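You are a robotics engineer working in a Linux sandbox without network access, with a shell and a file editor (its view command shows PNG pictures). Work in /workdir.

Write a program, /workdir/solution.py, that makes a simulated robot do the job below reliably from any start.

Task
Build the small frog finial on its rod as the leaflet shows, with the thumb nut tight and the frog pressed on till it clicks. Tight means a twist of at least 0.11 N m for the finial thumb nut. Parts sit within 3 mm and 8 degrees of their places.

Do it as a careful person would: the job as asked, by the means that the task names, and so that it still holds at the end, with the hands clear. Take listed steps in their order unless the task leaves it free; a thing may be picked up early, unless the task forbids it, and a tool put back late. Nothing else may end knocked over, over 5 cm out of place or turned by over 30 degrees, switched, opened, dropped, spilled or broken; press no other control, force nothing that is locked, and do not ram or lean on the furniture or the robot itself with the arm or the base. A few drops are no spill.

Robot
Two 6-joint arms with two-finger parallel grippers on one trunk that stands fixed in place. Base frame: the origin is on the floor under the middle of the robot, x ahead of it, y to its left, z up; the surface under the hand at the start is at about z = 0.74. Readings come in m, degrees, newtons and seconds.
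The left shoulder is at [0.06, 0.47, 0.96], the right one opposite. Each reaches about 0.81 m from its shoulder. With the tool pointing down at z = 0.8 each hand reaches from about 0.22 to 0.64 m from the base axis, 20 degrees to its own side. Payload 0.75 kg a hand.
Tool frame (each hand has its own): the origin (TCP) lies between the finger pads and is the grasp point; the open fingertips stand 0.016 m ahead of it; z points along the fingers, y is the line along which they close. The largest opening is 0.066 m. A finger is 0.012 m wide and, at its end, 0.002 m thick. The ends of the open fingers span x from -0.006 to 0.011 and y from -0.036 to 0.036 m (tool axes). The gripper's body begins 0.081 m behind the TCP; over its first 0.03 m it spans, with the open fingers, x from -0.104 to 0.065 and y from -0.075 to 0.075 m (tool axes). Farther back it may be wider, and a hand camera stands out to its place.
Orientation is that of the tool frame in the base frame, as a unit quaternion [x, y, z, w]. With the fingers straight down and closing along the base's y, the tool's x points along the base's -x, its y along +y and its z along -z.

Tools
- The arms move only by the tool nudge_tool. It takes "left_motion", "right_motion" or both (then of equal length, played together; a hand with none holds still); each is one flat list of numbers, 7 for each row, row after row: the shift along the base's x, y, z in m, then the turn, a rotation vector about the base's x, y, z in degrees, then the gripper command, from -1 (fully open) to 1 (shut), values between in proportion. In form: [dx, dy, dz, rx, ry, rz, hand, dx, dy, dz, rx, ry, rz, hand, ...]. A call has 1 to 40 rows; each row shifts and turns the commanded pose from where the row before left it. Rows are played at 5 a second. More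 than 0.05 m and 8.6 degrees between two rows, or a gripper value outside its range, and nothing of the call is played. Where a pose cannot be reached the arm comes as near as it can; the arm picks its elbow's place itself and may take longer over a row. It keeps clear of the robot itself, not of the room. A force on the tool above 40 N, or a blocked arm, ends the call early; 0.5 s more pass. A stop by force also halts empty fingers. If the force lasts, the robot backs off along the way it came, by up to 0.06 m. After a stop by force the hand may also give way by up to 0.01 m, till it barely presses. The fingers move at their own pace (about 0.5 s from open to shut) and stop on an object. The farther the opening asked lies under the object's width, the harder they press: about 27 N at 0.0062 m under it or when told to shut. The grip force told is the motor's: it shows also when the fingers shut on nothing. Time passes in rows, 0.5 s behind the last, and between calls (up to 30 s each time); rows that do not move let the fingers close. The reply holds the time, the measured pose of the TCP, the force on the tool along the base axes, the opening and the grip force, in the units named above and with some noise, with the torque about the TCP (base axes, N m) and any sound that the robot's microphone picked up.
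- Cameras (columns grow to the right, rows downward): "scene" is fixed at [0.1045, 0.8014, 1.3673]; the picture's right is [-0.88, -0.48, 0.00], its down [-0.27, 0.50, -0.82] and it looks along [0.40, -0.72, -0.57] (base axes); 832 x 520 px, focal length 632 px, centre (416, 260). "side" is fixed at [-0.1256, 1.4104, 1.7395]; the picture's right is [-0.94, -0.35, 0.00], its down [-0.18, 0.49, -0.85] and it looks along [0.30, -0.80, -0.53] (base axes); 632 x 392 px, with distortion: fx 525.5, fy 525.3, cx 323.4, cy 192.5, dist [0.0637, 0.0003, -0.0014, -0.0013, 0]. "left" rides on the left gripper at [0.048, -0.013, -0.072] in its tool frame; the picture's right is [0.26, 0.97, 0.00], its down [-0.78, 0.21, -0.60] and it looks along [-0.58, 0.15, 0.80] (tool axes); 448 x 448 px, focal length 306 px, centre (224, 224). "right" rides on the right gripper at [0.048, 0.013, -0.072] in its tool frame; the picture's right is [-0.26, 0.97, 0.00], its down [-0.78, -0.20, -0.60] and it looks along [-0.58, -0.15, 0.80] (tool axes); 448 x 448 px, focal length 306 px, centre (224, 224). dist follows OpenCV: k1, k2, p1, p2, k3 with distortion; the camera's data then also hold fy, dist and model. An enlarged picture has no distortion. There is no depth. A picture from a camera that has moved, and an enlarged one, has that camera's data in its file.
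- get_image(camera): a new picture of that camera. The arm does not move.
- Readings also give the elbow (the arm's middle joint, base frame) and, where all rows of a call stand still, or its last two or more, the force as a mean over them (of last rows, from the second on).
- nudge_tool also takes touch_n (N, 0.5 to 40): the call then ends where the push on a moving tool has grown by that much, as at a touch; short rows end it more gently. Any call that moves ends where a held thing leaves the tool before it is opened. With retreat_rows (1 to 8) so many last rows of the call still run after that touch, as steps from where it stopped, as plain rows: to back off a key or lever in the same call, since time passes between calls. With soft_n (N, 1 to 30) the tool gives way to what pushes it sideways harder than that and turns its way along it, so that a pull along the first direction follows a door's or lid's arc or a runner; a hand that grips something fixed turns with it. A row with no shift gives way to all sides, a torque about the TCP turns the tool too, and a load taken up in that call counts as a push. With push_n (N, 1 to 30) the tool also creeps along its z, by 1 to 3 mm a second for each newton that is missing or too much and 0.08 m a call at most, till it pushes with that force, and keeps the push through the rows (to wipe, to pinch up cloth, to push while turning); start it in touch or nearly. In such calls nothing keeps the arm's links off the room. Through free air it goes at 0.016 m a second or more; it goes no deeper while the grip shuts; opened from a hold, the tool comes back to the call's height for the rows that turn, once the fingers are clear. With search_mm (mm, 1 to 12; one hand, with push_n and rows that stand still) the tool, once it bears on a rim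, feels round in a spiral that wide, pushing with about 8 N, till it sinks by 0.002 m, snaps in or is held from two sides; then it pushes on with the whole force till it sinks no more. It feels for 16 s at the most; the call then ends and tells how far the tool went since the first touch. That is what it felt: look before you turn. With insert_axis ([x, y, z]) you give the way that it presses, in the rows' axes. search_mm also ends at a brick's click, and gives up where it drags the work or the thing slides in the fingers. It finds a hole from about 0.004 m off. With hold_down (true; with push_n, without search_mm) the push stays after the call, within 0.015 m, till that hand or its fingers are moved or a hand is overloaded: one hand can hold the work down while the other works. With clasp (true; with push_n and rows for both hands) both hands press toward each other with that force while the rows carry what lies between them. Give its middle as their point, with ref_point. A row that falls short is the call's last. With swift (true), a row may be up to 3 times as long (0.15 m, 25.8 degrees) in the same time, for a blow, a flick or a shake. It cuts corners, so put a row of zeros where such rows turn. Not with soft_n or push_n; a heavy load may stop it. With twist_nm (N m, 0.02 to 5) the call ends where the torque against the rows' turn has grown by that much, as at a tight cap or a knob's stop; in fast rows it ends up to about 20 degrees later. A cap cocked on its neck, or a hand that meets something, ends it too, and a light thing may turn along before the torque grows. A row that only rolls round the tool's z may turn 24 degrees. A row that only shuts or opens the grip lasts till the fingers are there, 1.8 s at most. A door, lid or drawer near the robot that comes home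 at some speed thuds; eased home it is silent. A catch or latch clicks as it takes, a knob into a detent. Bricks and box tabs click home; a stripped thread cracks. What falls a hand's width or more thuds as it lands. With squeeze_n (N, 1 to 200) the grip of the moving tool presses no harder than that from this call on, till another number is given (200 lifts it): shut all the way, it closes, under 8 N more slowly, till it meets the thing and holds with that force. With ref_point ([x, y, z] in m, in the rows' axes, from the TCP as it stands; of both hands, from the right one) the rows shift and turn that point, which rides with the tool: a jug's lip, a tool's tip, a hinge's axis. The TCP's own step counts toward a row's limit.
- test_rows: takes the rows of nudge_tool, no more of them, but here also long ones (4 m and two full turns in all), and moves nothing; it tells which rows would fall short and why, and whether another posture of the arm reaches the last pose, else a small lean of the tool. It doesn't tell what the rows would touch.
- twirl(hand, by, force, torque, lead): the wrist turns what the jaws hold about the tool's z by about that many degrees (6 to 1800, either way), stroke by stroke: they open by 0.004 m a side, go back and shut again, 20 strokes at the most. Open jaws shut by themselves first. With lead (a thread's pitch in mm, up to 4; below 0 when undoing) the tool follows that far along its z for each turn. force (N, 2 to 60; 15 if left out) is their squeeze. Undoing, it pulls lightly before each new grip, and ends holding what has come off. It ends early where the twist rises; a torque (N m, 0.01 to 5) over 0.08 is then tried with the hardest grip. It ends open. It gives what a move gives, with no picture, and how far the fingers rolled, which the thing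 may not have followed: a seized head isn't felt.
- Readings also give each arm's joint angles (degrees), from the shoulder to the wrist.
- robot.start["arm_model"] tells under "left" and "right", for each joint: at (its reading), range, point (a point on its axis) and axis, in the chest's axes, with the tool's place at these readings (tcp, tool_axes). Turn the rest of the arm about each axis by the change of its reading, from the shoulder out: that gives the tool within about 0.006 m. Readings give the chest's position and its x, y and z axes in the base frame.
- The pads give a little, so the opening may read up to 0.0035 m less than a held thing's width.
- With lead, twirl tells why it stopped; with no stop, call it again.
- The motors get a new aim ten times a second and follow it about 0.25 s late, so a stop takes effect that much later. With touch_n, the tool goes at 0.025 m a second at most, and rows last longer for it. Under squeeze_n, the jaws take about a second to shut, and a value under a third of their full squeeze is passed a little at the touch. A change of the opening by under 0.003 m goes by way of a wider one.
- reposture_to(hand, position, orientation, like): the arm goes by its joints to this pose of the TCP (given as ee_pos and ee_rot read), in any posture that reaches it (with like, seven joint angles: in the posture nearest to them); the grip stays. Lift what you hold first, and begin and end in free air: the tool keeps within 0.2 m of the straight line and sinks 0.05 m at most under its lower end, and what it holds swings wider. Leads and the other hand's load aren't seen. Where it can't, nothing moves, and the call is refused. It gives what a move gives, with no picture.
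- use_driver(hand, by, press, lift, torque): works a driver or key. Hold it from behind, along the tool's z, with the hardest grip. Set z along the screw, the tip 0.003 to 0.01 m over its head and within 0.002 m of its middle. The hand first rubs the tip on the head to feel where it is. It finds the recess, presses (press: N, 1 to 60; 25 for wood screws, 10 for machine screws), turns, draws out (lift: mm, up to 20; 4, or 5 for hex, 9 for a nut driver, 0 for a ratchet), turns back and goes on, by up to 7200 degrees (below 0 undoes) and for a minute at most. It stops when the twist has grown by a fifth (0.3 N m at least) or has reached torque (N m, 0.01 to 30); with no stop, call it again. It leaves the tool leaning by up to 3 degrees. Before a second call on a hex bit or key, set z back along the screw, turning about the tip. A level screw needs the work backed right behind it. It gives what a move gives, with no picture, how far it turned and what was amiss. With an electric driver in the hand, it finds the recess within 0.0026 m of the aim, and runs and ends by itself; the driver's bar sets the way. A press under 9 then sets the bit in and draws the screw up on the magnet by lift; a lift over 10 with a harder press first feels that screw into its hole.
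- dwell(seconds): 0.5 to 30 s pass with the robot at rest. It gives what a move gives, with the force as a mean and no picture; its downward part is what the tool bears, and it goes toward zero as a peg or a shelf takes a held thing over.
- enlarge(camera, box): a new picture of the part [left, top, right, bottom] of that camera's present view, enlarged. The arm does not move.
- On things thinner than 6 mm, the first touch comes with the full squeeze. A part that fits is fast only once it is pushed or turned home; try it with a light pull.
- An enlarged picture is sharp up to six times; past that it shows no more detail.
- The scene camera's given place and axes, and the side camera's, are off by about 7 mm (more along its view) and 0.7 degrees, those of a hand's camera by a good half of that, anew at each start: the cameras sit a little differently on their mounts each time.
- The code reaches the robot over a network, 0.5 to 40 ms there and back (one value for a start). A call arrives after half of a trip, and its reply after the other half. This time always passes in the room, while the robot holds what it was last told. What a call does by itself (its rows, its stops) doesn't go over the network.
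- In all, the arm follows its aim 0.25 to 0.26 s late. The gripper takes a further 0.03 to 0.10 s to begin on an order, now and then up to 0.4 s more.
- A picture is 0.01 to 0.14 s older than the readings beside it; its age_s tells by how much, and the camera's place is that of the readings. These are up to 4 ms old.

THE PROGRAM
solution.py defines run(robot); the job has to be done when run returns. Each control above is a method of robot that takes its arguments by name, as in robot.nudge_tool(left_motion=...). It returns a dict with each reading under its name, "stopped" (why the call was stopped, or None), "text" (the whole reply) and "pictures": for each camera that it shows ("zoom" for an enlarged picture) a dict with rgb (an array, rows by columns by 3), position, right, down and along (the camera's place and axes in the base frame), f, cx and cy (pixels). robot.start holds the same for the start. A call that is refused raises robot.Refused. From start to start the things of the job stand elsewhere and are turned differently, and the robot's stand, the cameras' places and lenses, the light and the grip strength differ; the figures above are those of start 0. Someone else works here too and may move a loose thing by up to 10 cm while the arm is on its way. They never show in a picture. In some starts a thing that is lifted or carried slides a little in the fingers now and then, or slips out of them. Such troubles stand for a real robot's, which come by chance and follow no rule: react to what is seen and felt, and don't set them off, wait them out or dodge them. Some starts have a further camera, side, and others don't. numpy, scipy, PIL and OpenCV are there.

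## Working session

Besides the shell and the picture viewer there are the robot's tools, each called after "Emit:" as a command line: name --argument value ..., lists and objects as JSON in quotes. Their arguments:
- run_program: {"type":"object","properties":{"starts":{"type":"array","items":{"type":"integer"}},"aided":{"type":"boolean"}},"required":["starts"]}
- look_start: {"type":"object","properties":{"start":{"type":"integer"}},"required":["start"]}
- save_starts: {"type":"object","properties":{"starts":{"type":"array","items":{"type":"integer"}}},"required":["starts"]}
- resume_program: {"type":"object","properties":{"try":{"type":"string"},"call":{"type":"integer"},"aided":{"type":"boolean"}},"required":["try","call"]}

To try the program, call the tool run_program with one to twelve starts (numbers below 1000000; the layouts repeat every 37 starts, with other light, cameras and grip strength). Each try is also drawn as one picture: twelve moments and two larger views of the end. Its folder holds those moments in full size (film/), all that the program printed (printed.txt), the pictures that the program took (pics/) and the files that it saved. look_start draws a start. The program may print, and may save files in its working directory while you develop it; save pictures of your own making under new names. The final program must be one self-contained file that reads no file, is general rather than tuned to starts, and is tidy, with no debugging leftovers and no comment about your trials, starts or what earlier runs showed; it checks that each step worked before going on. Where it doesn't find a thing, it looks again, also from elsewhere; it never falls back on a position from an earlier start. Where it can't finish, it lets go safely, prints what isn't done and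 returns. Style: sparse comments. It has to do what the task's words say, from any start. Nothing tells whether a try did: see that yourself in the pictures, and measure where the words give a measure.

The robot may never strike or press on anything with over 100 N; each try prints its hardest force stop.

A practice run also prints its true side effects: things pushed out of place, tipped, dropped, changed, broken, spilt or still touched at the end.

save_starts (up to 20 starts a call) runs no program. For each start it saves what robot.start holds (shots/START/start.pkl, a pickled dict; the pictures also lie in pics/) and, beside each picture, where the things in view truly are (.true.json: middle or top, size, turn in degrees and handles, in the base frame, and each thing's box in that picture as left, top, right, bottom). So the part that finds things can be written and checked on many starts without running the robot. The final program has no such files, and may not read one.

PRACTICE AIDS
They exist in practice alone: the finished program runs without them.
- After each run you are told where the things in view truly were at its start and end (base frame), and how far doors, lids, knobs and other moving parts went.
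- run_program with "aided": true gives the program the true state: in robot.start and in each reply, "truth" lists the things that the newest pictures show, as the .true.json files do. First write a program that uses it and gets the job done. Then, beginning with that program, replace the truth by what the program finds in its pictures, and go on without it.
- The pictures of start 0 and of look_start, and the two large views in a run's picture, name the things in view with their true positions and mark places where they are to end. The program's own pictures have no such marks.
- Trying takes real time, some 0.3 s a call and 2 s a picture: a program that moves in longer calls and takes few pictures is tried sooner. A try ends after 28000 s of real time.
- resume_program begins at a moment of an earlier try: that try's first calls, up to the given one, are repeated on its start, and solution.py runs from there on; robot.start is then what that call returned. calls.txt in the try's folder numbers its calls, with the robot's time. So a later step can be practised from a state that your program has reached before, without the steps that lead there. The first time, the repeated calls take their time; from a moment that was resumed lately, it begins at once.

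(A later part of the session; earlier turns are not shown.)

```bash
cd /workdir && ls src dev && wc -l src/*.py && cat dev/b.sh
```

```text
dev:
b.sh
base.py
common.py
dbg.py
ed.py
kv.py
ld.py
mont.py
off.py
r.sh
rec.py
surv.py

src:
a_cam.py
b_grid.py
c_kin.py
d_arm.py
e_fingers.py
f_parts.py
g_fit.py
h_room.py
i_find.py
j_job.py
  106 src/a_cam.py
  105 src/b_grid.py
   38 src/c_kin.py
  217 src/d_arm.py
   45 src/e_fingers.py
  136 src/f_parts.py
   63 src/g_fit.py
   87 src/h_room.py
  217 src/i_find.py
  675 src/j_job.py
 1689 total
#!/bin/bash
# build solution.py from src + optional test script
cd /workdir; cat src/*.py "$@" > solution.py; python3 -m py_compile solution.py
```

```bash
cd /workdir && cat src/a_cam.py src/b_grid.py src/c_kin.py src/d_arm.py
```

```text
import itertools

import cv2
import numpy as np
from numpy.linalg import inv, norm
from scipy.optimize import least_squares, minimize
from scipy.spatial.transform import Rotation

UP = np.array([0.0, 0.0, 1.0])
TABLE_Z, BOARD_Z = 0.74, 0.749
BOARD_HALF = np.array([0.175, 0.35])
CELL = 0.05
GRID_PHASE = np.array([0.0, 0.025])
GLARE = np.log(250 + 8)


def turn(vector):
    return cv2.Rodrigues(np.asarray(vector, float))[0]


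def turn_of(matrix):
    return Rotation.from_matrix(matrix).as_rotvec()


def unit(v):
    return v / (norm(v, axis=-1, keepdims=True) + 1e-12)


def pose(position, rotation=np.eye(3)):
    T = np.eye(4)
    T[:3, :3], T[:3, 3] = rotation, position
    return T


def apply(T, points):
    return np.asarray(points) @ T[:3, :3].T + T[:3, 3]


def moved(T, x):
    return pose(T[:3, 3] + x[:3], turn(x[3:]) @ T[:3, :3])


def raised(T, height):
    return pose(T[:3, 3] + height * UP, T[:3, :3])


def difference(A, B):
    return np.r_[A[:3, 3] - B[:3, 3], turn_of(A[:3, :3] @ B[:3, :3].T)]


def yaw_of(T):
    return np.arctan2(T[1, 0], T[0, 0])


def lean_of(T):
    return np.arccos(np.clip(T[2, 2], -1, 1))


def upright(T):
    return lean_of(T) < 0.1


def wrap(x, period):
    return (x + period / 2) % period - period / 2


def sample(image, uv):
    uv = np.asarray(uv, np.float32) - 0.5
    flat = uv.reshape(-1, 2)
    wide = np.resize(flat, (len(flat) // 1000 + 1, 1000, 2))
    out = cv2.remap(image, wide, None, cv2.INTER_LINEAR, borderMode=cv2.BORDER_REPLICATE)
    return out.reshape(-1, *image.shape[2:])[:len(flat)].reshape(uv.shape[:-1] + image.shape[2:])


class View:
    """A picture with its camera; T is the camera's pose, read at first and later corrected."""

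    def __init__(self, picture):
        self.rgb = np.asarray(picture["rgb"], np.float32)
        self.logs = np.log(self.rgb + 8)
        self.soft = cv2.GaussianBlur(self.logs, (0, 0), 1.0) @ CONTRAST
        self.f = float(picture["f"])
        self.c = np.array([picture["cx"], picture["cy"]], float)
        u, _, vt = np.linalg.svd(np.array([picture[k] for k in ("right", "down", "along")], float).T)
        self.read = pose(picture["position"], u @ vt)
        self.T = self.read.copy()
        self.size = np.array(self.rgb.shape[1::-1])
        self.covers = []

    def project(self, points, T=None):
        T = self.T if T is None else T
        p = (np.asarray(points) - T[:3, 3]) @ T[:3, :3]
        return self.c + self.f * p[..., :2] / np.maximum(p[..., 2:], 1e-4)

    def rays(self, uv, T=None):
        T = self.T if T is None else T
        xy = (np.asarray(uv, float) - self.c) / self.f
        return np.concatenate([xy, np.ones_like(xy[..., :1])], -1) @ T[:3, :3].T

    def on_level(self, uv, z, T=None):
        T = self.T if T is None else T
        d = self.rays(uv, T)
        return T[:3, 3] + d * (z - T[2, 3]) / np.minimum(d[..., 2:], -1e-3)

    def inside(self, uv, margin=0):
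        return np.all((uv > margin) & (uv < self.size - margin), -1)


def tint(logs):
    return logs - logs.mean(-1, keepdims=True)


def board_colour(view):
    """Log colour of the board's grey in this picture, or None where too little of it shows."""
    uv = np.mgrid[2:view.size[0]:4, 2:view.size[1]:4].reshape(2, -1).T
    p = view.on_level(uv, BOARD_Z)
    logs = sample(view.logs, uv[np.all(np.abs(p[:, :2]) < BOARD_HALF - 0.02, 1)])
    logs = logs[(logs.mean(1) > np.log(55)) & (logs.max(1) < GLARE) & (np.ptp(logs, axis=1) < 0.55)]
    if len(logs) < 150:
        return None
    t = tint(logs[::len(logs) // 500 + 1])
    crowd = (norm(t[:, None] - t, axis=2) < 0.04).sum(1) * np.where(t[:, 0] - t[:, 2] > 0.2, 0.1, 1)
    return np.median(logs[norm(tint(logs) - t[crowd.argmax()], axis=1) < 0.06], 0)


def ridge_points(view, margin):
    """Points and directions of thin bright lines on an even grey ground."""
    grey = cv2.GaussianBlur(view.logs.mean(2), (0, 0), 1.1)
    gy, gx = np.gradient(grey)
    gxy, gxx = np.gradient(gx)
    gyy = np.gradient(gy, axis=0)
    bend = (gxx + gyy) / 2 - np.hypot((gxx - gyy) / 2, gxy)
    angle = 0.5 * np.arctan2(-2 * gxy, gyy - gxx)
    nx, ny = np.cos(angle), np.sin(angle)
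    shift = (gx * nx + gy * ny) / np.maximum(-bend, 1e-6)
    v, u = np.nonzero((bend < -0.003) & (np.abs(shift) < 0.55))
    n = np.c_[nx[v, u], ny[v, u]]
    uv = np.c_[u, v] + 0.5 + shift[v, u, None] * n
    soft = cv2.GaussianBlur(view.logs, (0, 0), 1.0)
    a, b, a2, b2 = (sample(soft, uv + k * n) for k in (3.5, -3.5, 6, -6))
    side = (a + b) / 2
    rise = sample(soft, uv).mean(1) - side.mean(1)
    uneven = np.max([np.abs(p - q).mean(1) for p, q in ((a, b), (a, a2), (b, b2))], 0)
    good = ((rise > 0.012) & (rise < 0.3) & (uneven < 0.02 + 0.5 * rise) & (side.mean(1) > np.log(45))
            & (norm(tint(side - view.grey), axis=1) < 0.13) & view.inside(uv, 4)
            & np.all(np.abs(view.on_level(uv, BOARD_Z)[:, :2]) < BOARD_HALF + margin, 1))
    return uv[good], n[good] @ [[0, 1], [-1, 0]]


def grid_lines(view, uv, along, T, slack):
    """For each ridge point, the board axis across its line, or -1."""
    p = view.on_level(uv, BOARD_Z, T)
    d = unit(view.on_level(uv + along, BOARD_Z, T) - p)
    near = norm(p - T[:3, 3], axis=1) < 3.6 * (T[2, 3] - BOARD_Z)
    return np.where(near & (np.abs(d[:, :2]).min(1) < slack), np.abs(d[:, :2]).argmin(1), -1)


def search_grid(view, uv, along, span):
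    """The camera pose near view.T under which the ridge points repeat best with the grid's pitch."""
    axis = grid_lines(view, uv, along, view.T, 0.3)
    sets = [view.rays(uv[axis == k]) for k in (0, 1)]
    sets = [s[::len(s) // 300 + 1] for s in sets]
    if min(map(len, sets)) < 15:
        return None
    steps = np.radians(np.arange(-span, span + 0.1, 1.5))
    turns = np.array([turn(w) for w in itertools.product(steps, repeat=3)]).astype(np.float32)
    heights = (view.T[2, 3] - BOARD_Z + np.arange(-3, 3.1, 0.75) * (0.002 + span / 1500)).astype(np.float32)
    waves = []
    for k, rays in enumerate(sets):
        rays = rays.T.astype(np.float32)
        slope = turns[:, k] @ rays / np.maximum(-turns[:, 2] @ rays, 0.05)
        phase = slope[:, None] * (heights[:, None] * np.float32(2 * np.pi / CELL))
        waves.append(np.cos(phase).mean(2) + 1j * np.sin(phase).mean(2))
    i, j = np.unravel_index(np.argmax(np.abs(waves[0]) + np.abs(waves[1])), waves[0].shape)
    T = pose(view.T[:3, 3], turns[i] @ view.T[:3, :3])
    T[2, 3] = BOARD_Z + heights[j]
    for k in (0, 1):
        T[k, 3] += wrap(GRID_PHASE[k] - np.angle(waves[k][i, j]) * CELL / (2 * np.pi) - T[k, 3], CELL)
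    return T


def fit_grid(view, span):
    """The camera's pose over the board's printed grid, with its 6 x 6 information; None if unclear."""
    uv, along = ridge_points(view, 0.15 if span > 3 else 0.0)
    T = search_grid(view, uv, along, span) if len(uv) > 60 else None
    if T is None:
        return None
    prior = np.diag(1 / np.r_[[0.01] * 3, [0.05] * 3] ** 2)
    for scale in (5, 4, 3, 2, 1.5, 1, 0.7, 0.6, 0.5, 0.5):
        axis = grid_lines(view, uv, along, T, 0.25)
        q, k = uv[axis >= 0], axis[axis >= 0]
        row = np.arange(len(q))
        if len(q) < 40:
            return None

        def across(points, camera):
            return view.on_level(points, BOARD_Z, camera)[row, k] - GRID_PHASE[k]

        x = across(q, T)
        pixel = np.hypot(across(q + [1, 0], T) - x, across(q + [0, 1], T) - x) + 1e-9
        r = wrap(x, CELL) / pixel
        J = np.array([(across(q, moved(T, e)) - x) / 1e-5 / pixel for e in np.eye(6) * 1e-5]).T
        w = np.clip(1 - (r / (2.5 * scale)) ** 2, 0, 1) ** 2
        info = J.T @ (J * w[:, None])
        T = moved(T, -np.linalg.solve(info + prior, J.T @ (w * r)))
    lines = [np.unique(np.round(x[(w > 0.5) & (k == a)] / CELL), return_counts=True)[1] for a in (0, 1)]
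    counts = [int((n >= 15).sum()) for n in lines]
    if min(counts) < 2 or sum(counts) < 5 or w.mean() < 0.55:
        return None
    T[:2, 3] = view.T[:2, 3] + wrap(T[:2, 3] - view.T[:2, 3], CELL)
    return T, info


SIDE = {"left": 1, "right": -1}
UPPER, KINK, FORE, HAND = 0.3059, np.arctan(0.2), 0.3, 0.2
LIMITS = np.radians([[-170, -98, 28, -170, 14, -168], [170, 68, 172, 170, 121, 168]])


def about(axis, angle):
    return turn(np.eye(3)[axis] * angle)


def tool_axes(heading, tilt=0.0, roll=0.0):
    """Fingers down, then leant forward by tilt towards heading, and rolled about themselves."""
    return about(2, heading) @ about(1, np.pi - tilt) @ about(2, roll)


class Kinematics:
    """Joints: waist, shoulder, elbow, forearm roll, wrist pitch, wrist roll."""

    def __init__(self, shoulder):
        self.shoulder = np.asarray(shoulder, float)

    def forward(self, q):
        waist = about(2, q[0])
        fore = waist @ about(1, q[1] + q[2])
        R = fore @ about(2, q[3]) @ about(1, q[4]) @ about(2, q[5])
        elbow = self.shoulder + UPPER * (waist @ about(1, q[1] + KINK))[:, 2]
        return pose(elbow + FORE * fore[:, 2] + HAND * R[:, 2], R)

    def joints(self, T):
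        d = T[:3, 3] - HAND * T[:3, 2] - self.shoulder
        span = norm(d)
        bend = np.arccos(np.clip((span ** 2 - UPPER ** 2 - FORE ** 2) / (2 * UPPER * FORE), -1, 1))
        upper = np.arctan2(np.hypot(*d[:2]), d[2]) - np.arctan2(FORE * np.sin(bend), UPPER + FORE * np.cos(bend))
        waist = np.arctan2(d[1], d[0])
        W = (about(2, waist) @ about(1, upper + bend)).T @ T[:3, :3]
        wrist = np.arctan2(W[1, 2], W[0, 2]), np.arccos(np.clip(W[2, 2], -1, 1)), np.arctan2(W[2, 1], -W[2, 0])
        return np.array([waist, upper - KINK, bend + KINK, *wrist])


PLAY = np.radians([0.1, 1.1, 0.15, 0.08, 0.1, 0.1])
STILL = np.radians([0.02, 0.1, 0.04, 0.15, 0.08, 0.5])
OPEN = 0.066


class Trouble(Exception):
    pass


class Arm:
    """One arm. Poses are true ones in the board's frame; a filter fed by the grid maps readings to them."""

    def __init__(self, rig, name):
        self.rig, self.name, self.side = rig, name, SIDE[name]
        start = rig.robot.start
        self.kin = Kinematics(np.add(start["chest position"], start["arm_model"][name]["point"][1]))
        self.command = self.reading()
        self.grip = -1.0
        self.mount = inv(self.reading()) @ View(start["pictures"][name]).read
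        self.eye = self.mount.copy()
        self.origin = np.array([0.46, 0.0, 0.0])
        self.errors = np.zeros(18)
        spread = [0.03, 0.03, 0.005, 0.004, 0.004, 0.03] + [0.012] * 3 + [0.04] * 3 + [0.004] * 3 + [0.008] * 3
        self.doubt = np.diag(np.square(spread))
        self.fixes, self.fixed_at, self.grey = 0, self.q(), None
        self.way, self.bias = np.zeros(6), np.zeros(6)

    def value(self, key):
        return self.rig.state[f"{self.name}_{key}"]

    def reading(self):
        return pose(self.value("ee_pos"), Rotation.from_quat(self.value("ee_rot")).as_matrix())

    def q(self):
        return self.kin.joints(self.reading())

    def camera_at(self, q, errors=None):
        x = self.errors if errors is None else errors
        return (pose(x[:3], turn(x[3:6])) @ pose(-self.origin) @ self.kin.forward(q + x[6:12])
                @ pose(x[12:15], turn(x[15:])) @ self.mount)

    def tool(self, q=None):
        return self.camera_at(self.q() if q is None else q) @ inv(self.eye)

    def joints_for(self, T):
        x = self.errors
        flange = (pose(self.origin) @ inv(pose(x[:3], turn(x[3:6]))) @ T @ self.eye @ inv(self.mount)
                  @ inv(pose(x[12:15], turn(x[15:]))))
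        return self.kin.joints(flange) - x[6:12]

    def shoulder(self):
        return apply(pose(self.errors[:3], turn(self.errors[3:6])), self.kin.shoulder - self.origin)

    def heading(self, point):
        d = np.asarray(point)[:2] - self.shoulder()[:2]
        return np.arctan2(d[1], d[0])

    def view(self, picture):
        view = View(picture)
        view.q = self.kin.joints(view.read @ inv(self.mount))
        view.T, view.arm, view.gap = self.camera_at(view.q), self, self.value("finger_gap")
        view.grey, view.fixed = self.grey, False
        return view

    def look(self):
        view = self.view(self.rig.robot.get_image(camera=self.name)["pictures"][self.name])
        self.locate(view)
        return view

    def zoom(self, point):
        middle = np.clip(self.look().project(point), 40, 408).astype(int)
        box = np.r_[middle - 37, middle + 37].tolist()
        return self.view(self.rig.robot.enlarge(camera=self.name, box=box)["pictures"]["zoom"])

    def locate(self, view):
        """Correct the arm's model by the grid in this view."""
        grey = board_colour(view)
        if grey is None:
            return
        view.grey = grey
        found = fit_grid(view, 7.5 if self.fixes < 1 else 4.5 if self.fixes < 4 else 1.5)
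        if found is None:
            return
        T, info = found
        travel = min(norm(view.q - self.fixed_at), 1.0) + 0.05
        doubt = self.doubt + np.diag(np.r_[np.zeros(12), [0.0004] * 3, [0.001] * 3] ** 2) * travel
        noise = 0.5 * inv(info + np.eye(6)) + np.diag(np.r_[[5e-5] * 3, [2e-4] * 3] ** 2)
        x = self.errors
        for _ in range(3):
            at = self.camera_at(view.q, x)
            H = np.array([difference(self.camera_at(view.q, x + e), at) / 1e-5 for e in np.eye(18) * 1e-5]).T
            miss = difference(T, at) + H @ (x - self.errors)
            weight = inv(H @ doubt @ H.T + noise)
            x = self.errors + doubt @ H.T @ weight @ miss
        if miss @ weight @ miss > 150:
            return
        self.errors, self.doubt = x, doubt - doubt @ H.T @ weight @ H @ doubt
        self.fixes, self.fixed_at, self.grey = self.fixes + 1, view.q, grey
        view.T, view.fixed = self.camera_at(view.q), True

    def play(self, poses, rest=0, **options):
        """Send commanded poses (base frame) as rows; returns why they were cut short, or None."""
        poses = [self.command] + list(poses)
        poses += [poses[-1]] * rest
        for first in range(0, len(poses) - 1, 40):
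            part = poses[first:first + 41]
            steps = [difference(b, a) for a, b in zip(part, part[1:])]
            rows = [float(v) for d in steps for v in (*d[:3], *np.degrees(d[3:]), self.grip)]
            reply = self.rig.call("nudge_tool", **{f"{self.name}_motion": rows}, **options)
            self.command = part[-1]
            if reply["stopped"] or "out of reach" in reply["text"]:
                self.command, self.way = self.reading(), np.zeros(6)
                self.rig.call("reposture_to", hand=self.name, position=self.value("ee_pos"),
                              orientation=self.value("ee_rot"), like=self.value("joint angles"))
                return reply["stopped"] or "out of reach"
        return None

    def path(self, start, T, speed):
        """Joint angles that take the tool straight from start to T, easing in and out."""
        q0, q1 = self.joints_for(start), self.joints_for(T)
        n = int(max(norm(T[:3, 3] - start[:3, 3]) / (speed / 5), np.abs(q1 - q0).max() / 0.09) * 1.4) + 1
        path = [q0]
        for s in np.linspace(0, 1, n + 1)[1:]:
            s -= 0.4 * np.sin(2 * np.pi * s) / (2 * np.pi)
            axes = self.tool(q0 + s * (q1 - q0))[:3, :3]
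            path.append(self.joints_for(pose(start[:3, 3] + s * (T[:3, 3] - start[:3, 3]), axes)))
        return path

    def follow(self, path, learn=1.0):
        """Go along the path with each joint's command leading by its play, and learn that share of the sag."""
        anchor, poses = path[0], [self.command]
        for q in path[1:]:
            moving = np.abs(q - anchor) > STILL
            self.way = np.where(moving, np.sign(q - anchor), self.way)
            anchor = np.where(moving, q, anchor)
            goal = self.kin.forward(np.clip(q + self.bias + self.way * PLAY, *(LIMITS + [[-0.09], [0.05]])))
            step = difference(goal, poses[-1])
            parts = int(max(norm(step[:3]) / 0.048, norm(step[3:]) / 0.145)) + 1
            poses += [moved(poses[-1], step * (k + 1) / parts) for k in range(parts)]
        stop = self.play(poses[1:], 1)
        if not stop:
            sag = np.clip(self.kin.joints(self.command) - self.q() - self.way * PLAY, -0.06, 0.06)
            self.bias += learn * (sag - self.bias)
        return stop

    def glide(self, T, speed=0.15, learn=1.0):
        return self.follow(self.path(self.tool(), T, speed), learn)

    def solve(self, T, point, joints):
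        """Joint angles that have that point of the tool where T has it, changing only those joints."""
        def miss(q):
            now = self.tool(q)
            return np.r_[apply(now, point) - apply(T, point), 0.01 * difference(now, T)[3:]]

        q, free = self.q(), np.eye(6)[joints]
        for _ in range(3):
            J = np.array([(miss(q + 1e-5 * e) - miss(q)) / 1e-5 for e in free]).T
            q = q - np.linalg.lstsq(J, miss(q), rcond=None)[0] @ free
        return q

    def edge(self, T, point):
        """Bring that point of the tool to where T has it, sparing the shoulder, whose play is the widest."""
        q = self.solve(T, point, [0, 2, 4, 5])
        if norm(difference(self.tool(q), T)[3:]) > 0.06 or q[2] < LIMITS[0, 2] - 0.06:
            return self.glide(T, 0.03)
        self.way[1] = 0
        rows = 3 + int(norm(apply(self.tool(), point) - apply(T, point)) / 0.004)
        return self.follow(np.linspace(self.q(), q, rows), 0.6)

    def swing(self, angle, point):
        """Turn the command a little about the upright through that point of the tool."""
        pivot = apply(self.tool(), point)
        goal = pose(pivot, about(2, angle)) @ pose(-pivot) @ self.tool()
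        step = self.solve(goal, point, [0, 2, 3, 4, 5]) - self.q()
        way = np.where(np.abs(step) > STILL, np.sign(step), self.way)
        step, self.way = step + (way - self.way) * PLAY, way
        return self.play([self.kin.forward(self.kin.joints(self.command) + step)])

    def settle(self, T, point, across=0.0006, along=0.001, tries=6):
        """Edge on until that point of the tool is where T has it; returns what is left."""
        for attempt in range(tries + 1):
            miss = apply(self.tool(), point) - apply(T, point)
            if attempt == tries or (norm(miss[:2]) < across and abs(miss[2]) < along):
                return miss
            self.edge(T, point)

    def set_gap(self, gap, **options):
        self.aim_gap(gap)
        return self.play([], 2, **options)

    def aim_gap(self, gap):
        self.grip = float(np.clip(1 - 2 * gap / OPEN, -1, 1))

    def roll(self, angle, step):
        """Roll about the tool's own axis by that angle, in rows of that step; the other joints rest."""
        n = int(abs(angle) / step + 0.99)
        return self.play([self.command @ pose([0, 0, 0], about(2, angle * (k + 1) / n)) for k in range(n)])

    def twist(self):
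        """The torque with which the hand turns clockwise about its axis."""
        return -float(np.dot(self.value("wrist_torque"), self.reading()[:3, 2]))


class Rig:
    def __init__(self, robot):
        self.robot, self.state, self.clicks = robot, robot.start, 0
        self.arms = {name: Arm(self, name) for name in SIDE}

    def call(self, control, **arguments):
        try:
            self.state = getattr(self.robot, control)(**arguments)
        except self.robot.Refused as refusal:
            raise Trouble(f"{control} was refused: {refusal}")
        self.clicks += "click" in self.state["text"] or "snap" in self.state["text"]
        return self.state
```

```bash
cd /workdir && cat src/e_fingers.py src/f_parts.py src/g_fit.py src/h_room.py
```

```text
TIP = np.array([0.0032, 0.0, 0.0146])


def finger_corners(gap, side, back):
    """Section of a finger, so far behind its tip: inner near, inner far, outer far, outer near corner."""
    near, far = 0.005 + 0.186 * back, -0.005 - 0.361 * back
    inner, outer = gap / 2 - 0.0002 + 0.1 * back, gap / 2 + 0.0016 + 0.466 * back
    return TIP + [[x, side * y, -back] for x, y in ((near, inner), (far, inner), (far, outer), (near, outer))]


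def calibrate_fingers(arm, views):
    """Place the hand's camera against its open fingers, which stay dark while the ground behind them changes."""
    view = views[0]
    image = cv2.GaussianBlur(np.mean([v.rgb.mean(2) for v in views], 0), (0, 0), 0.6)
    starts, ends, middles = [], [], []
    for side in (1, -1):
        tip, back = finger_corners(view.gap, side, 0), finger_corners(view.gap, side, 0.03)
        for a, b, n in ((tip[0], tip[1], 12), (tip[1], back[1], 24), (tip[3], back[3], 24)):
            t = np.linspace(0.1, 0.9, n)[:, None]
            starts += [a + t * (b - a)]
            ends += [a + (t + 0.01) * (b - a)]
            middles += [np.tile((tip.mean(0) + back.mean(0)) / 2, (n, 1))]
    starts, ends, middles = map(np.vstack, (starts, ends, middles))
    first = pose(arm.mount[:3, 3], turn(arm.errors[15:]) @ arm.mount[:3, :3])
    uv = view.project(starts, first)
    normal = unit(view.project(ends, first) - uv) @ [[0, 1], [-1, 0]]
    normal *= np.sign(((uv - view.project(middles, first)) * normal).sum(1))[:, None]
    shifts = np.mgrid[-11:12, -11:12, -11:12].reshape(3, -1).T * 0.001
    uv = view.project(starts[::3] - shifts[:, None], first)
    contrast = np.log(sample(image, uv + 3 * normal[::3]) + 8) - np.log(sample(image, uv - 3 * normal[::3]) + 8)
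    x = np.r_[shifts[np.minimum(contrast, 0.7).mean(1).argmax()], 0, 0, 0]
    for reach in (5, 3, 2):
        uv, steps = view.project(starts, moved(first, x)), np.arange(-reach, reach + 0.01, 0.1)
        at = uv[:, None] + steps[:, None] * normal[:, None]
        slope = sample(image, at + 0.7 * normal[:, None]) - sample(image, at - 0.7 * normal[:, None])
        edge = uv + steps[slope.argmax(1), None] * normal
        fit = least_squares(lambda x: np.r_[((view.project(starts, moved(first, x)) - edge) * normal).sum(1), x[3:] / 0.005],
                            x, loss="soft_l1", f_scale=0.3, x_scale=[0.001] * 3 + [0.01] * 3)
        x = fit.x
    if np.percentile(np.abs(fit.fun), 80) > 0.8:
        return False
    arm.eye = moved(first, x)
    return True


ANGLES = np.linspace(0, 2 * np.pi, 72, endpoint=False)


def ring(radius, z):
    return np.c_[radius * np.cos(ANGLES), radius * np.sin(ANGLES), np.full(len(ANGLES), z)]


def within(polygon, uv):
    """How far the points lie inside a convex polygon (below zero: outside)."""
    edge = unit(np.roll(polygon, -1, 0) - polygon)
    depth = edge[:, 0] * (uv[:, None, 1] - polygon[:, 1]) - edge[:, 1] * (uv[:, None, 0] - polygon[:, 0])
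    return depth.min(1)


def hull(uv):
    return cv2.convexHull(uv.astype(np.float32), returnPoints=False)[:, 0]


def finger_polygons(view):
    if not hasattr(view, "fingers"):
        view.fingers = []
        for side in (1, -1):
            uv = view.project(np.vstack([finger_corners(view.gap, side, b) for b in (0, 0.06)]), view.arm.eye)
            view.fingers.append(uv[hull(uv)])
    return view.fingers


def in_sight(view, uv, margin=2.0):
    seen = view.inside(uv, margin + 1)
    for polygon in finger_polygons(view) + view.covers:
        seen &= within(polygon, uv) < -margin * view.f / 306
    return seen


def shadow(shape, T, view):
    uv = view.project(apply(T, shape.cloud))
    return uv[hull(uv)]


class Turned:
    """A turned part, in mm: its bore's radius at bottom and top, and convex pieces as lists of (radius, height)."""

    def __init__(self, name, colour, bore, *pieces):
        self.name, self.colour, self.bore = name, colour, np.broadcast_to(bore, 2) / 1000
        pieces = [np.array(piece) / 1000 for piece in pieces]
        self.radius, self.height = np.vstack(pieces).max(0)
        self.pieces = [np.vstack([ring(*rz) for rz in piece]) for piece in pieces]
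        self.cloud, self.middle = np.vstack(self.pieces), self.height / 2 * UP

    def outline(self, T, view, count=100):
        """Points on the silhouette, in the part's frame, and their outward normals in the picture."""
        polygons, found = [], []
        for piece in self.pieces:
            uv = view.project(apply(T, piece))
            corners = hull(uv)
            polygons.append(uv[corners])
            corners = np.r_[corners, corners[0]]
            way = np.r_[0, np.cumsum(norm(np.diff(uv[corners], axis=0), axis=1))]
            at = (np.arange(count) + 0.5) / count * way[-1]
            points = np.array([np.interp(at, way, piece[corners, k]) for k in range(3)]).T
            uv = view.project(apply(T, points))
            found.append((points, unit(np.roll(uv, -1, 0) - np.roll(uv, 1, 0)) @ [[0, -1], [1, 0]], uv))
        for k, (points, normals, uv) in enumerate(found):
            free = np.all([within(p, uv) < 0 for j, p in enumerate(polygons) if j != k] + [np.ones(count, bool)], 0)
            found[k] = points[free], normals[free]
        return tuple(np.vstack(column) for column in zip(*found))

    def mouth(self, T, view):
        """Points round the end of the bore that faces the camera, if one does."""
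        camera = apply(inv(T), view.T[:3, 3])
        radius, end = (self.bore[1], self.height) if camera[2] > 0 else (self.bore[0], 0)
        return ring(radius, end)[::2] if radius and abs(unit(camera - end * UP)[2]) > 0.3 else np.zeros((0, 3))

    def rim(self, T, view):
        points = self.mouth(T, view)
        uv = view.project(apply(T, points))
        return points, unit(np.roll(uv, -1, 0) - np.roll(uv, 1, 0)) @ [[0, -1], [1, 0]]

    def edges(self, T, view):
        return tuple(np.vstack(column) for column in zip(self.outline(T, view), self.rim(T, view)))


class Figure:
    """A mirror-symmetric figure of rounded limbs, each from one ball (x, y, z, radius in mm) to another."""

    def __init__(self, name, colour, *limbs):
        self.name, self.colour = name, colour
        half = np.vstack([np.linspace(limb[:4], limb[4:], 7) for limb in limbs]) / 1000
        balls = np.vstack([half, half * [1, -1, 1, 1]])
        self.centres, self.radii = balls[:, :3], balls[:, 3]
        spokes = unit(np.array(list(itertools.product((-1, 0, 1), repeat=3))))
        shells = np.maximum(self.centres[:, None] + self.radii[:, None, None] * spokes, [-1, -1, 0])
        self.pieces = list(shells.reshape(-1, 7, 27, 3)[:, ::6].reshape(-1, 54, 3))
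        self.cloud, self.middle = np.vstack(self.pieces), np.average(self.centres, 0, self.radii ** 2)
        self.radius, self.height = norm(self.cloud[:, :2], axis=1).max(), self.cloud[:, 2].max()

    def mouth(self, T, view):
        return np.zeros((0, 3))

    def edges(self, T, view):
        camera = apply(inv(T), view.T[:3, 3])
        sight = unit(self.centres - camera)
        u = unit(np.cross(sight, [0.3, 0.5, 0.1]))
        out = u[:, None] * np.cos(ANGLES[::3, None]) + np.cross(sight, u)[:, None] * np.sin(ANGLES[::3, None])
        points = (self.centres[:, None] + self.radii[:, None, None] * out).reshape(-1, 3)
        gap = norm(self.centres - camera, axis=1) ** 2 - (unit(points - camera) @ (self.centres - camera).T) ** 2
        free = np.all(gap > (self.radii - 0.00005) ** 2, 1) & (points[:, 2] > 0)
        points, out = points[free], out.reshape(-1, 3)[free]
        uv = view.project(apply(T, points))
        kept = np.unique(np.round(uv * norm(camera) / view.f / 0.0016), axis=0, return_index=True)[1]
        return points[kept], unit(view.project(apply(T, points + 0.0002 * out)) - uv)[kept]


SPHERE = [(np.sqrt(28 ** 2 - (z - 25) ** 2), z) for z in 25 + 28 * np.sin(np.linspace(-1.104, 1.104, 17))]
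PLINTH = Turned("plinth disc", "cream", 4.5, [(28, 0), (29, 1), (29, 8.4), (27.6, 9.8), (24.3, 12)])
SPOOL = Turned("waisted spool", "green", 4.5, [(22, 0), (23, 1), (23, 5), (14.5, 11)],
               [(13.2, 11), (13.2, 19)], [(14.5, 19), (23, 25), (23, 29), (22, 30)])
BEAD = Turned("bead ring", "blue", 4.5, [(14, 0), (17, 1.7), (18, 3.3), (18, 6.7), (17, 8.3), (14, 10)])
CUP = Turned("flared cup", "orange", 4.5, [(15, 0), (22, 7), (22, 15), (21, 16)])
BALL = Turned("finial ball", "green", 4.5, SPHERE)
COLLAR = Turned("neck collar", "cream", 4.5, [(16, 0), (17, 1), (17, 9), (12, 14)])
NUT = Turned("thumb nut", "brass", 4.2, [(12.3, 0), (13.3, 1), (13.3, 10), (12, 11)])
PAD = Turned("lily pad", "teal", (4.25, 3.3), [(24.8, 0), (27.7, 0.8), (29, 2.6), (29, 7.5), (27.6, 9)])
DISC = [(53, 0), (54.8, 1.8), (54.8, 11), (52.6, 12.7)]
BASE = Turned("foot", "green", 0, DISC)
FOOT = Turned("foot", "green", 0, DISC, [(4, 20), (4, 156), (3, 158)], [(3, 158), (3, 182.7), (1.7, 184.6)])
FROG = Figure("frog", "green",
              (-7.5, -0.5, 10.2, 13.0, 2.8, 0.7, 21.5, 12.2), (3.6, 0.4, 27.5, 10.7, 14.5, 0.0, 29.3, 6.5),
              (8.5, 5.0, 32.9, 4.4, 8.1, 6.9, 36.0, 4.6), (-13.8, 10.9, 7.0, 6.9, -0.9, 17.7, 10.6, 5.5),
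              (-0.2, 18.3, 9.9, 3.8, -10.4, 16.6, 3.0, 4.0), (-9.5, 17.4, 2.4, 2.8, 5.2, 19.9, 1.6, 2.4),
              (7.6, 9.6, 19.1, 4.8, 13.4, 10.7, 5.5, 3.0), (13.7, 12.0, 2.0, 1.2, 20.2, 15.0, 1.5, 1.6),
              (14.5, 10.0, 2.6, 1.2, 19.9, 11.0, 1.4, 1.9), (13.7, 9.0, 2.0, 1.0, 20.4, 6.9, 1.5, 1.4),
              (-9.8, 0.0, 7.7, 10.0, -12.5, 9.2, 8.0, 7.8), (4.9, 0.4, 17.2, 9.3, 5.7, 6.1, 19.2, 7.7))
REVERSIBLE = (SPOOL, BEAD, BALL, NUT)


CONTRAST = np.array([[0.35, 0.35, 0.35], [1, -1, 0], [0, -1, 1]], np.float32).T


def contour(shape, T, view):
    points, normals = shape.edges(T, view)
    seen = in_sight(view, view.project(apply(T, points)))
    return points[seen], normals[seen]


def search_shape(shape, T, views, span):
    """The shift of T within span, along each axis, that lays the shape's contour best on edges."""
    step = 1.6 * min(norm(v.T[:3, 3] - T[:3, 3]) / v.f for v in views)
    axes = [np.linspace(-s, s, 2 * int(min(s / step, 30 if span[2] == 0 else 10)) + 1) for s in span]
    shifts = np.array(np.meshgrid(*[a - a.mean() for a in axes])).reshape(3, -1).T
    score = -0.5 * np.sum(np.square(shifts / (np.array(span) + 1e-9)), 1)
    for view in views:
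        points, normals = contour(shape, T, view)
        if len(points):
            uv = view.project(apply(T, points[::2]) + shifts[:, None])
            across, along = (norm(sample(view.soft, uv + d) - sample(view.soft, uv - d), axis=2)
                             for d in (1.5 * normals[::2], 1.5 * normals[::2] @ [[0, 1], [-1, 0]]))
            score += ((across - along) / (across + along + 0.12)).sum(1)
    return pose(T[:3, 3] + shifts[score.argmax()], T[:3, :3])


def nearest_edges(view, uv, normals, reach):
    """Offset along each normal to the likeliest edge, and that edge's clearness from 0 to 1."""
    steps = np.arange(-reach - 1, reach + 1.1, 0.25)
    profile = sample(view.rgb, uv[:, None] + steps[:, None] * normals[:, None])
    slope = norm((profile[:, 6:] - profile[:, :-6]) @ CONTRAST, axis=2) / (profile.mean((1, 2))[:, None] + 15)
    slope = cv2.GaussianBlur(slope, (7, 1), 1.5)
    low, peak, high, steps = slope[:, :-2], slope[:, 1:-1], slope[:, 2:], steps[4:-4]
    clear = np.where((peak > low) & (peak >= high), peak ** 2 / (peak ** 2 + 0.07 ** 2), 0)
    best = np.arange(len(uv)), np.argmax(clear * peak ** 0.3 * np.exp(-np.square(steps / reach)), 1)
    fine = 0.125 * (high - low)[best] / np.maximum((2 * peak - low - high)[best], 1e-6)
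    return steps[best[1]] + np.clip(fine, -0.25, 0.25), clear[best]


def fit_shape(shape, T, views, spread, span=None):
    """Pose of the shape by its edges, moved from T as far as spread allows; and the share of edges met."""
    first, spread = T, np.maximum(spread, 1e-7)
    if span is not None:
        T = search_shape(shape, T, views, span)
    for reach in (4, 3, 3, 2, 2, 2):
        rows = []
        for view in views:
            points, normals = contour(shape, T, view)
            if len(points):
                uv = view.project(apply(T, points))
                J = [((view.project(apply(moved(T, e), points)) - uv) * normals).sum(1) / 1e-5 for e in np.eye(6) * 1e-5]
                rows.append(np.column_stack([*J, *nearest_edges(view, uv, normals, reach)]))
        if sum(map(len, rows)) < 20:
            return T, 0.0
        rows = np.vstack(rows)
        J, offset, clear = rows[:, :6] * spread, rows[:, 6], rows[:, 7]
        gone, x = difference(T, first) / spread, np.zeros(6)
        for _ in range(4):
            w = clear / (1 + np.square((offset - J @ x) / (0.3 * reach))) ** 2
            x = np.linalg.solve(J.T @ (J * w[:, None]) + np.eye(6), J.T @ (w * offset) - gone)
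        T = moved(T, x * spread)
    return T, float(np.mean(clear * np.exp(-np.square(offset - J @ x))))


def block(*spans):
    axes = [np.linspace(a, b, int((b - a) / 0.015) + 2) for a, b in spans]
    return np.array(np.meshgrid(*axes)).reshape(3, -1).T


PALM = np.vstack([block((-0.03, 0.03), (-0.075, 0.075), (-0.11, -0.081)),
                  block((-0.112, -0.03), (-0.024, 0.024), (-0.125, -0.092)),
                  block((0.03, 0.07), (-0.035, 0.035), (-0.1, -0.067))])
LINK_RADIUS = 0.038
PLATFORM_EDGE = np.array([0.1, 0.0, -0.135])  # from the shoulder
EASE = np.array([0.2, 0.2, 0.44, 0.2, 0.2, 0.2])


def ground(points):
    return np.where(np.all(np.abs(points[..., :2]) < BOARD_HALF, -1), BOARD_Z, TABLE_Z)


def headroom(points):
    return np.min(points[:, 2] - ground(points))


def post(part, T):
    """The upright cylinder round the part: x, y, radius, top."""
    points, middle = apply(T, part.cloud), apply(T, part.middle)[:2]
    return np.r_[middle, norm(points[:, :2] - middle, axis=1).max(), points[:, 2].max()]


def apart(points, posts):
    """Least distance of the points from upright cylinders given as x, y, radius, top."""
    side = norm(points[:, None, :2] - posts[:, :2], axis=2) - posts[:, 2]
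    return np.hypot(np.maximum(side, 0), np.maximum(points[:, None, 2] - posts[:, 3], 0)).min()


def room(arm, T, gap, posts, load=None):
    """How far the arm, with its tool at T, and what it holds stay from posts, board, leaflet and platform."""
    fingers = [finger_corners(gap, side, back) for side in (1, -1) for back in np.arange(0, 0.09, 0.012)]
    fingers = apply(T, np.vstack(fingers + ([] if load is None else [load])))
    palm, wrist = apply(T, PALM), apply(T, [0, 0, -HAND])
    q = arm.joints_for(T)
    elbow = arm.shoulder() + UPPER * (about(2, q[0]) @ about(1, q[1] + KINK))[:, 2]
    links = np.vstack([np.linspace(apply(T, [0, 0, -0.13]), wrist, 5), np.linspace(wrist, elbow, 16)])
    leaflet = np.min(0.2 + 0.5 * (palm[:, 2] - BOARD_Z) - palm[:, 0])
    hand, arm_links = (np.min((points - arm.shoulder() - PLATFORM_EDGE)[:, ::2].max(1)) for points in (palm, links))
    return min(apart(fingers, posts), apart(palm, posts) - 0.005, min(apart(links, posts), arm_links) - LINK_RADIUS,
               palm[:, 2].min() - BOARD_Z, leaflet, hand)


def strain(arm, T):
    """A cost that grows as the joints near their limits, and is infinite beyond them."""
    q = arm.joints_for(T)
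    spare = np.minimum(q - LIMITS[0], LIMITS[1] - q)
    return np.inf if spare.min() < 0 else np.sum(np.maximum(1 - spare / EASE, 0) ** 2) + 0.1 * abs(q[3]) + 0.05 * abs(q[5])


def overhead(arm, T, height):
    """T at that height or more, drawn towards the shoulder and eased until it is in reach."""
    T = raised(T, max(height - T[2, 3], 0))
    back = unit((arm.shoulder() - T[:3, 3]) * [1, 1, 0])
    for _ in range(30):
        if arm.joints_for(T)[2] > LIMITS[0, 2] + 0.1:
            break
        T = pose(T[:3, 3] + 0.01 * back, T[:3, :3])
    return arm.tool(np.clip(arm.joints_for(T), *LIMITS))


def route(arm, goal, posts, load=None):
    """Poses to pass on a free way to the goal."""
    start, gap = arm.tool(), arm.value("finger_gap")
    need = min(0.025, *(room(arm, T, gap, posts, load) - 0.004 for T in (start, goal)))
    best = -1, None
    for height in (0.0, 0.88, 1.0, 1.04):
        a, b = overhead(arm, start, height), overhead(arm, goal, height)
        heading = arm.heading((a[:3, 3] + b[:3, 3]) / 2)
        home = pose(np.r_[(arm.shoulder() + about(2, heading) @ [0.38, 0, 0])[:2], max(height, 0.9)], tool_axes(heading))
        for via in ([a], [b], [a, b], [a, home, b]):
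            stops = [start] + [T for T in via if min(norm(T - start), norm(T - goal)) > 0.001] + [goal]
            path = [q for T0, T1 in zip(stops, stops[1:]) for q in arm.path(T0, T1, 0.15)[1:]]
            if np.all((np.array(path) > LIMITS[0] - 0.1) & (np.array(path) < LIMITS[1] + 0.03)):
                free = min(room(arm, arm.tool(q), gap, posts, load) for q in path)
                if free >= need:
                    return stops[1:]
                best = max(best, (free, stops[1:]), key=lambda option: option[0])
    if best[0] < 0.5 * need:
        raise Trouble(f"no free way was found for the {arm.name} arm")
    return best[1]
```

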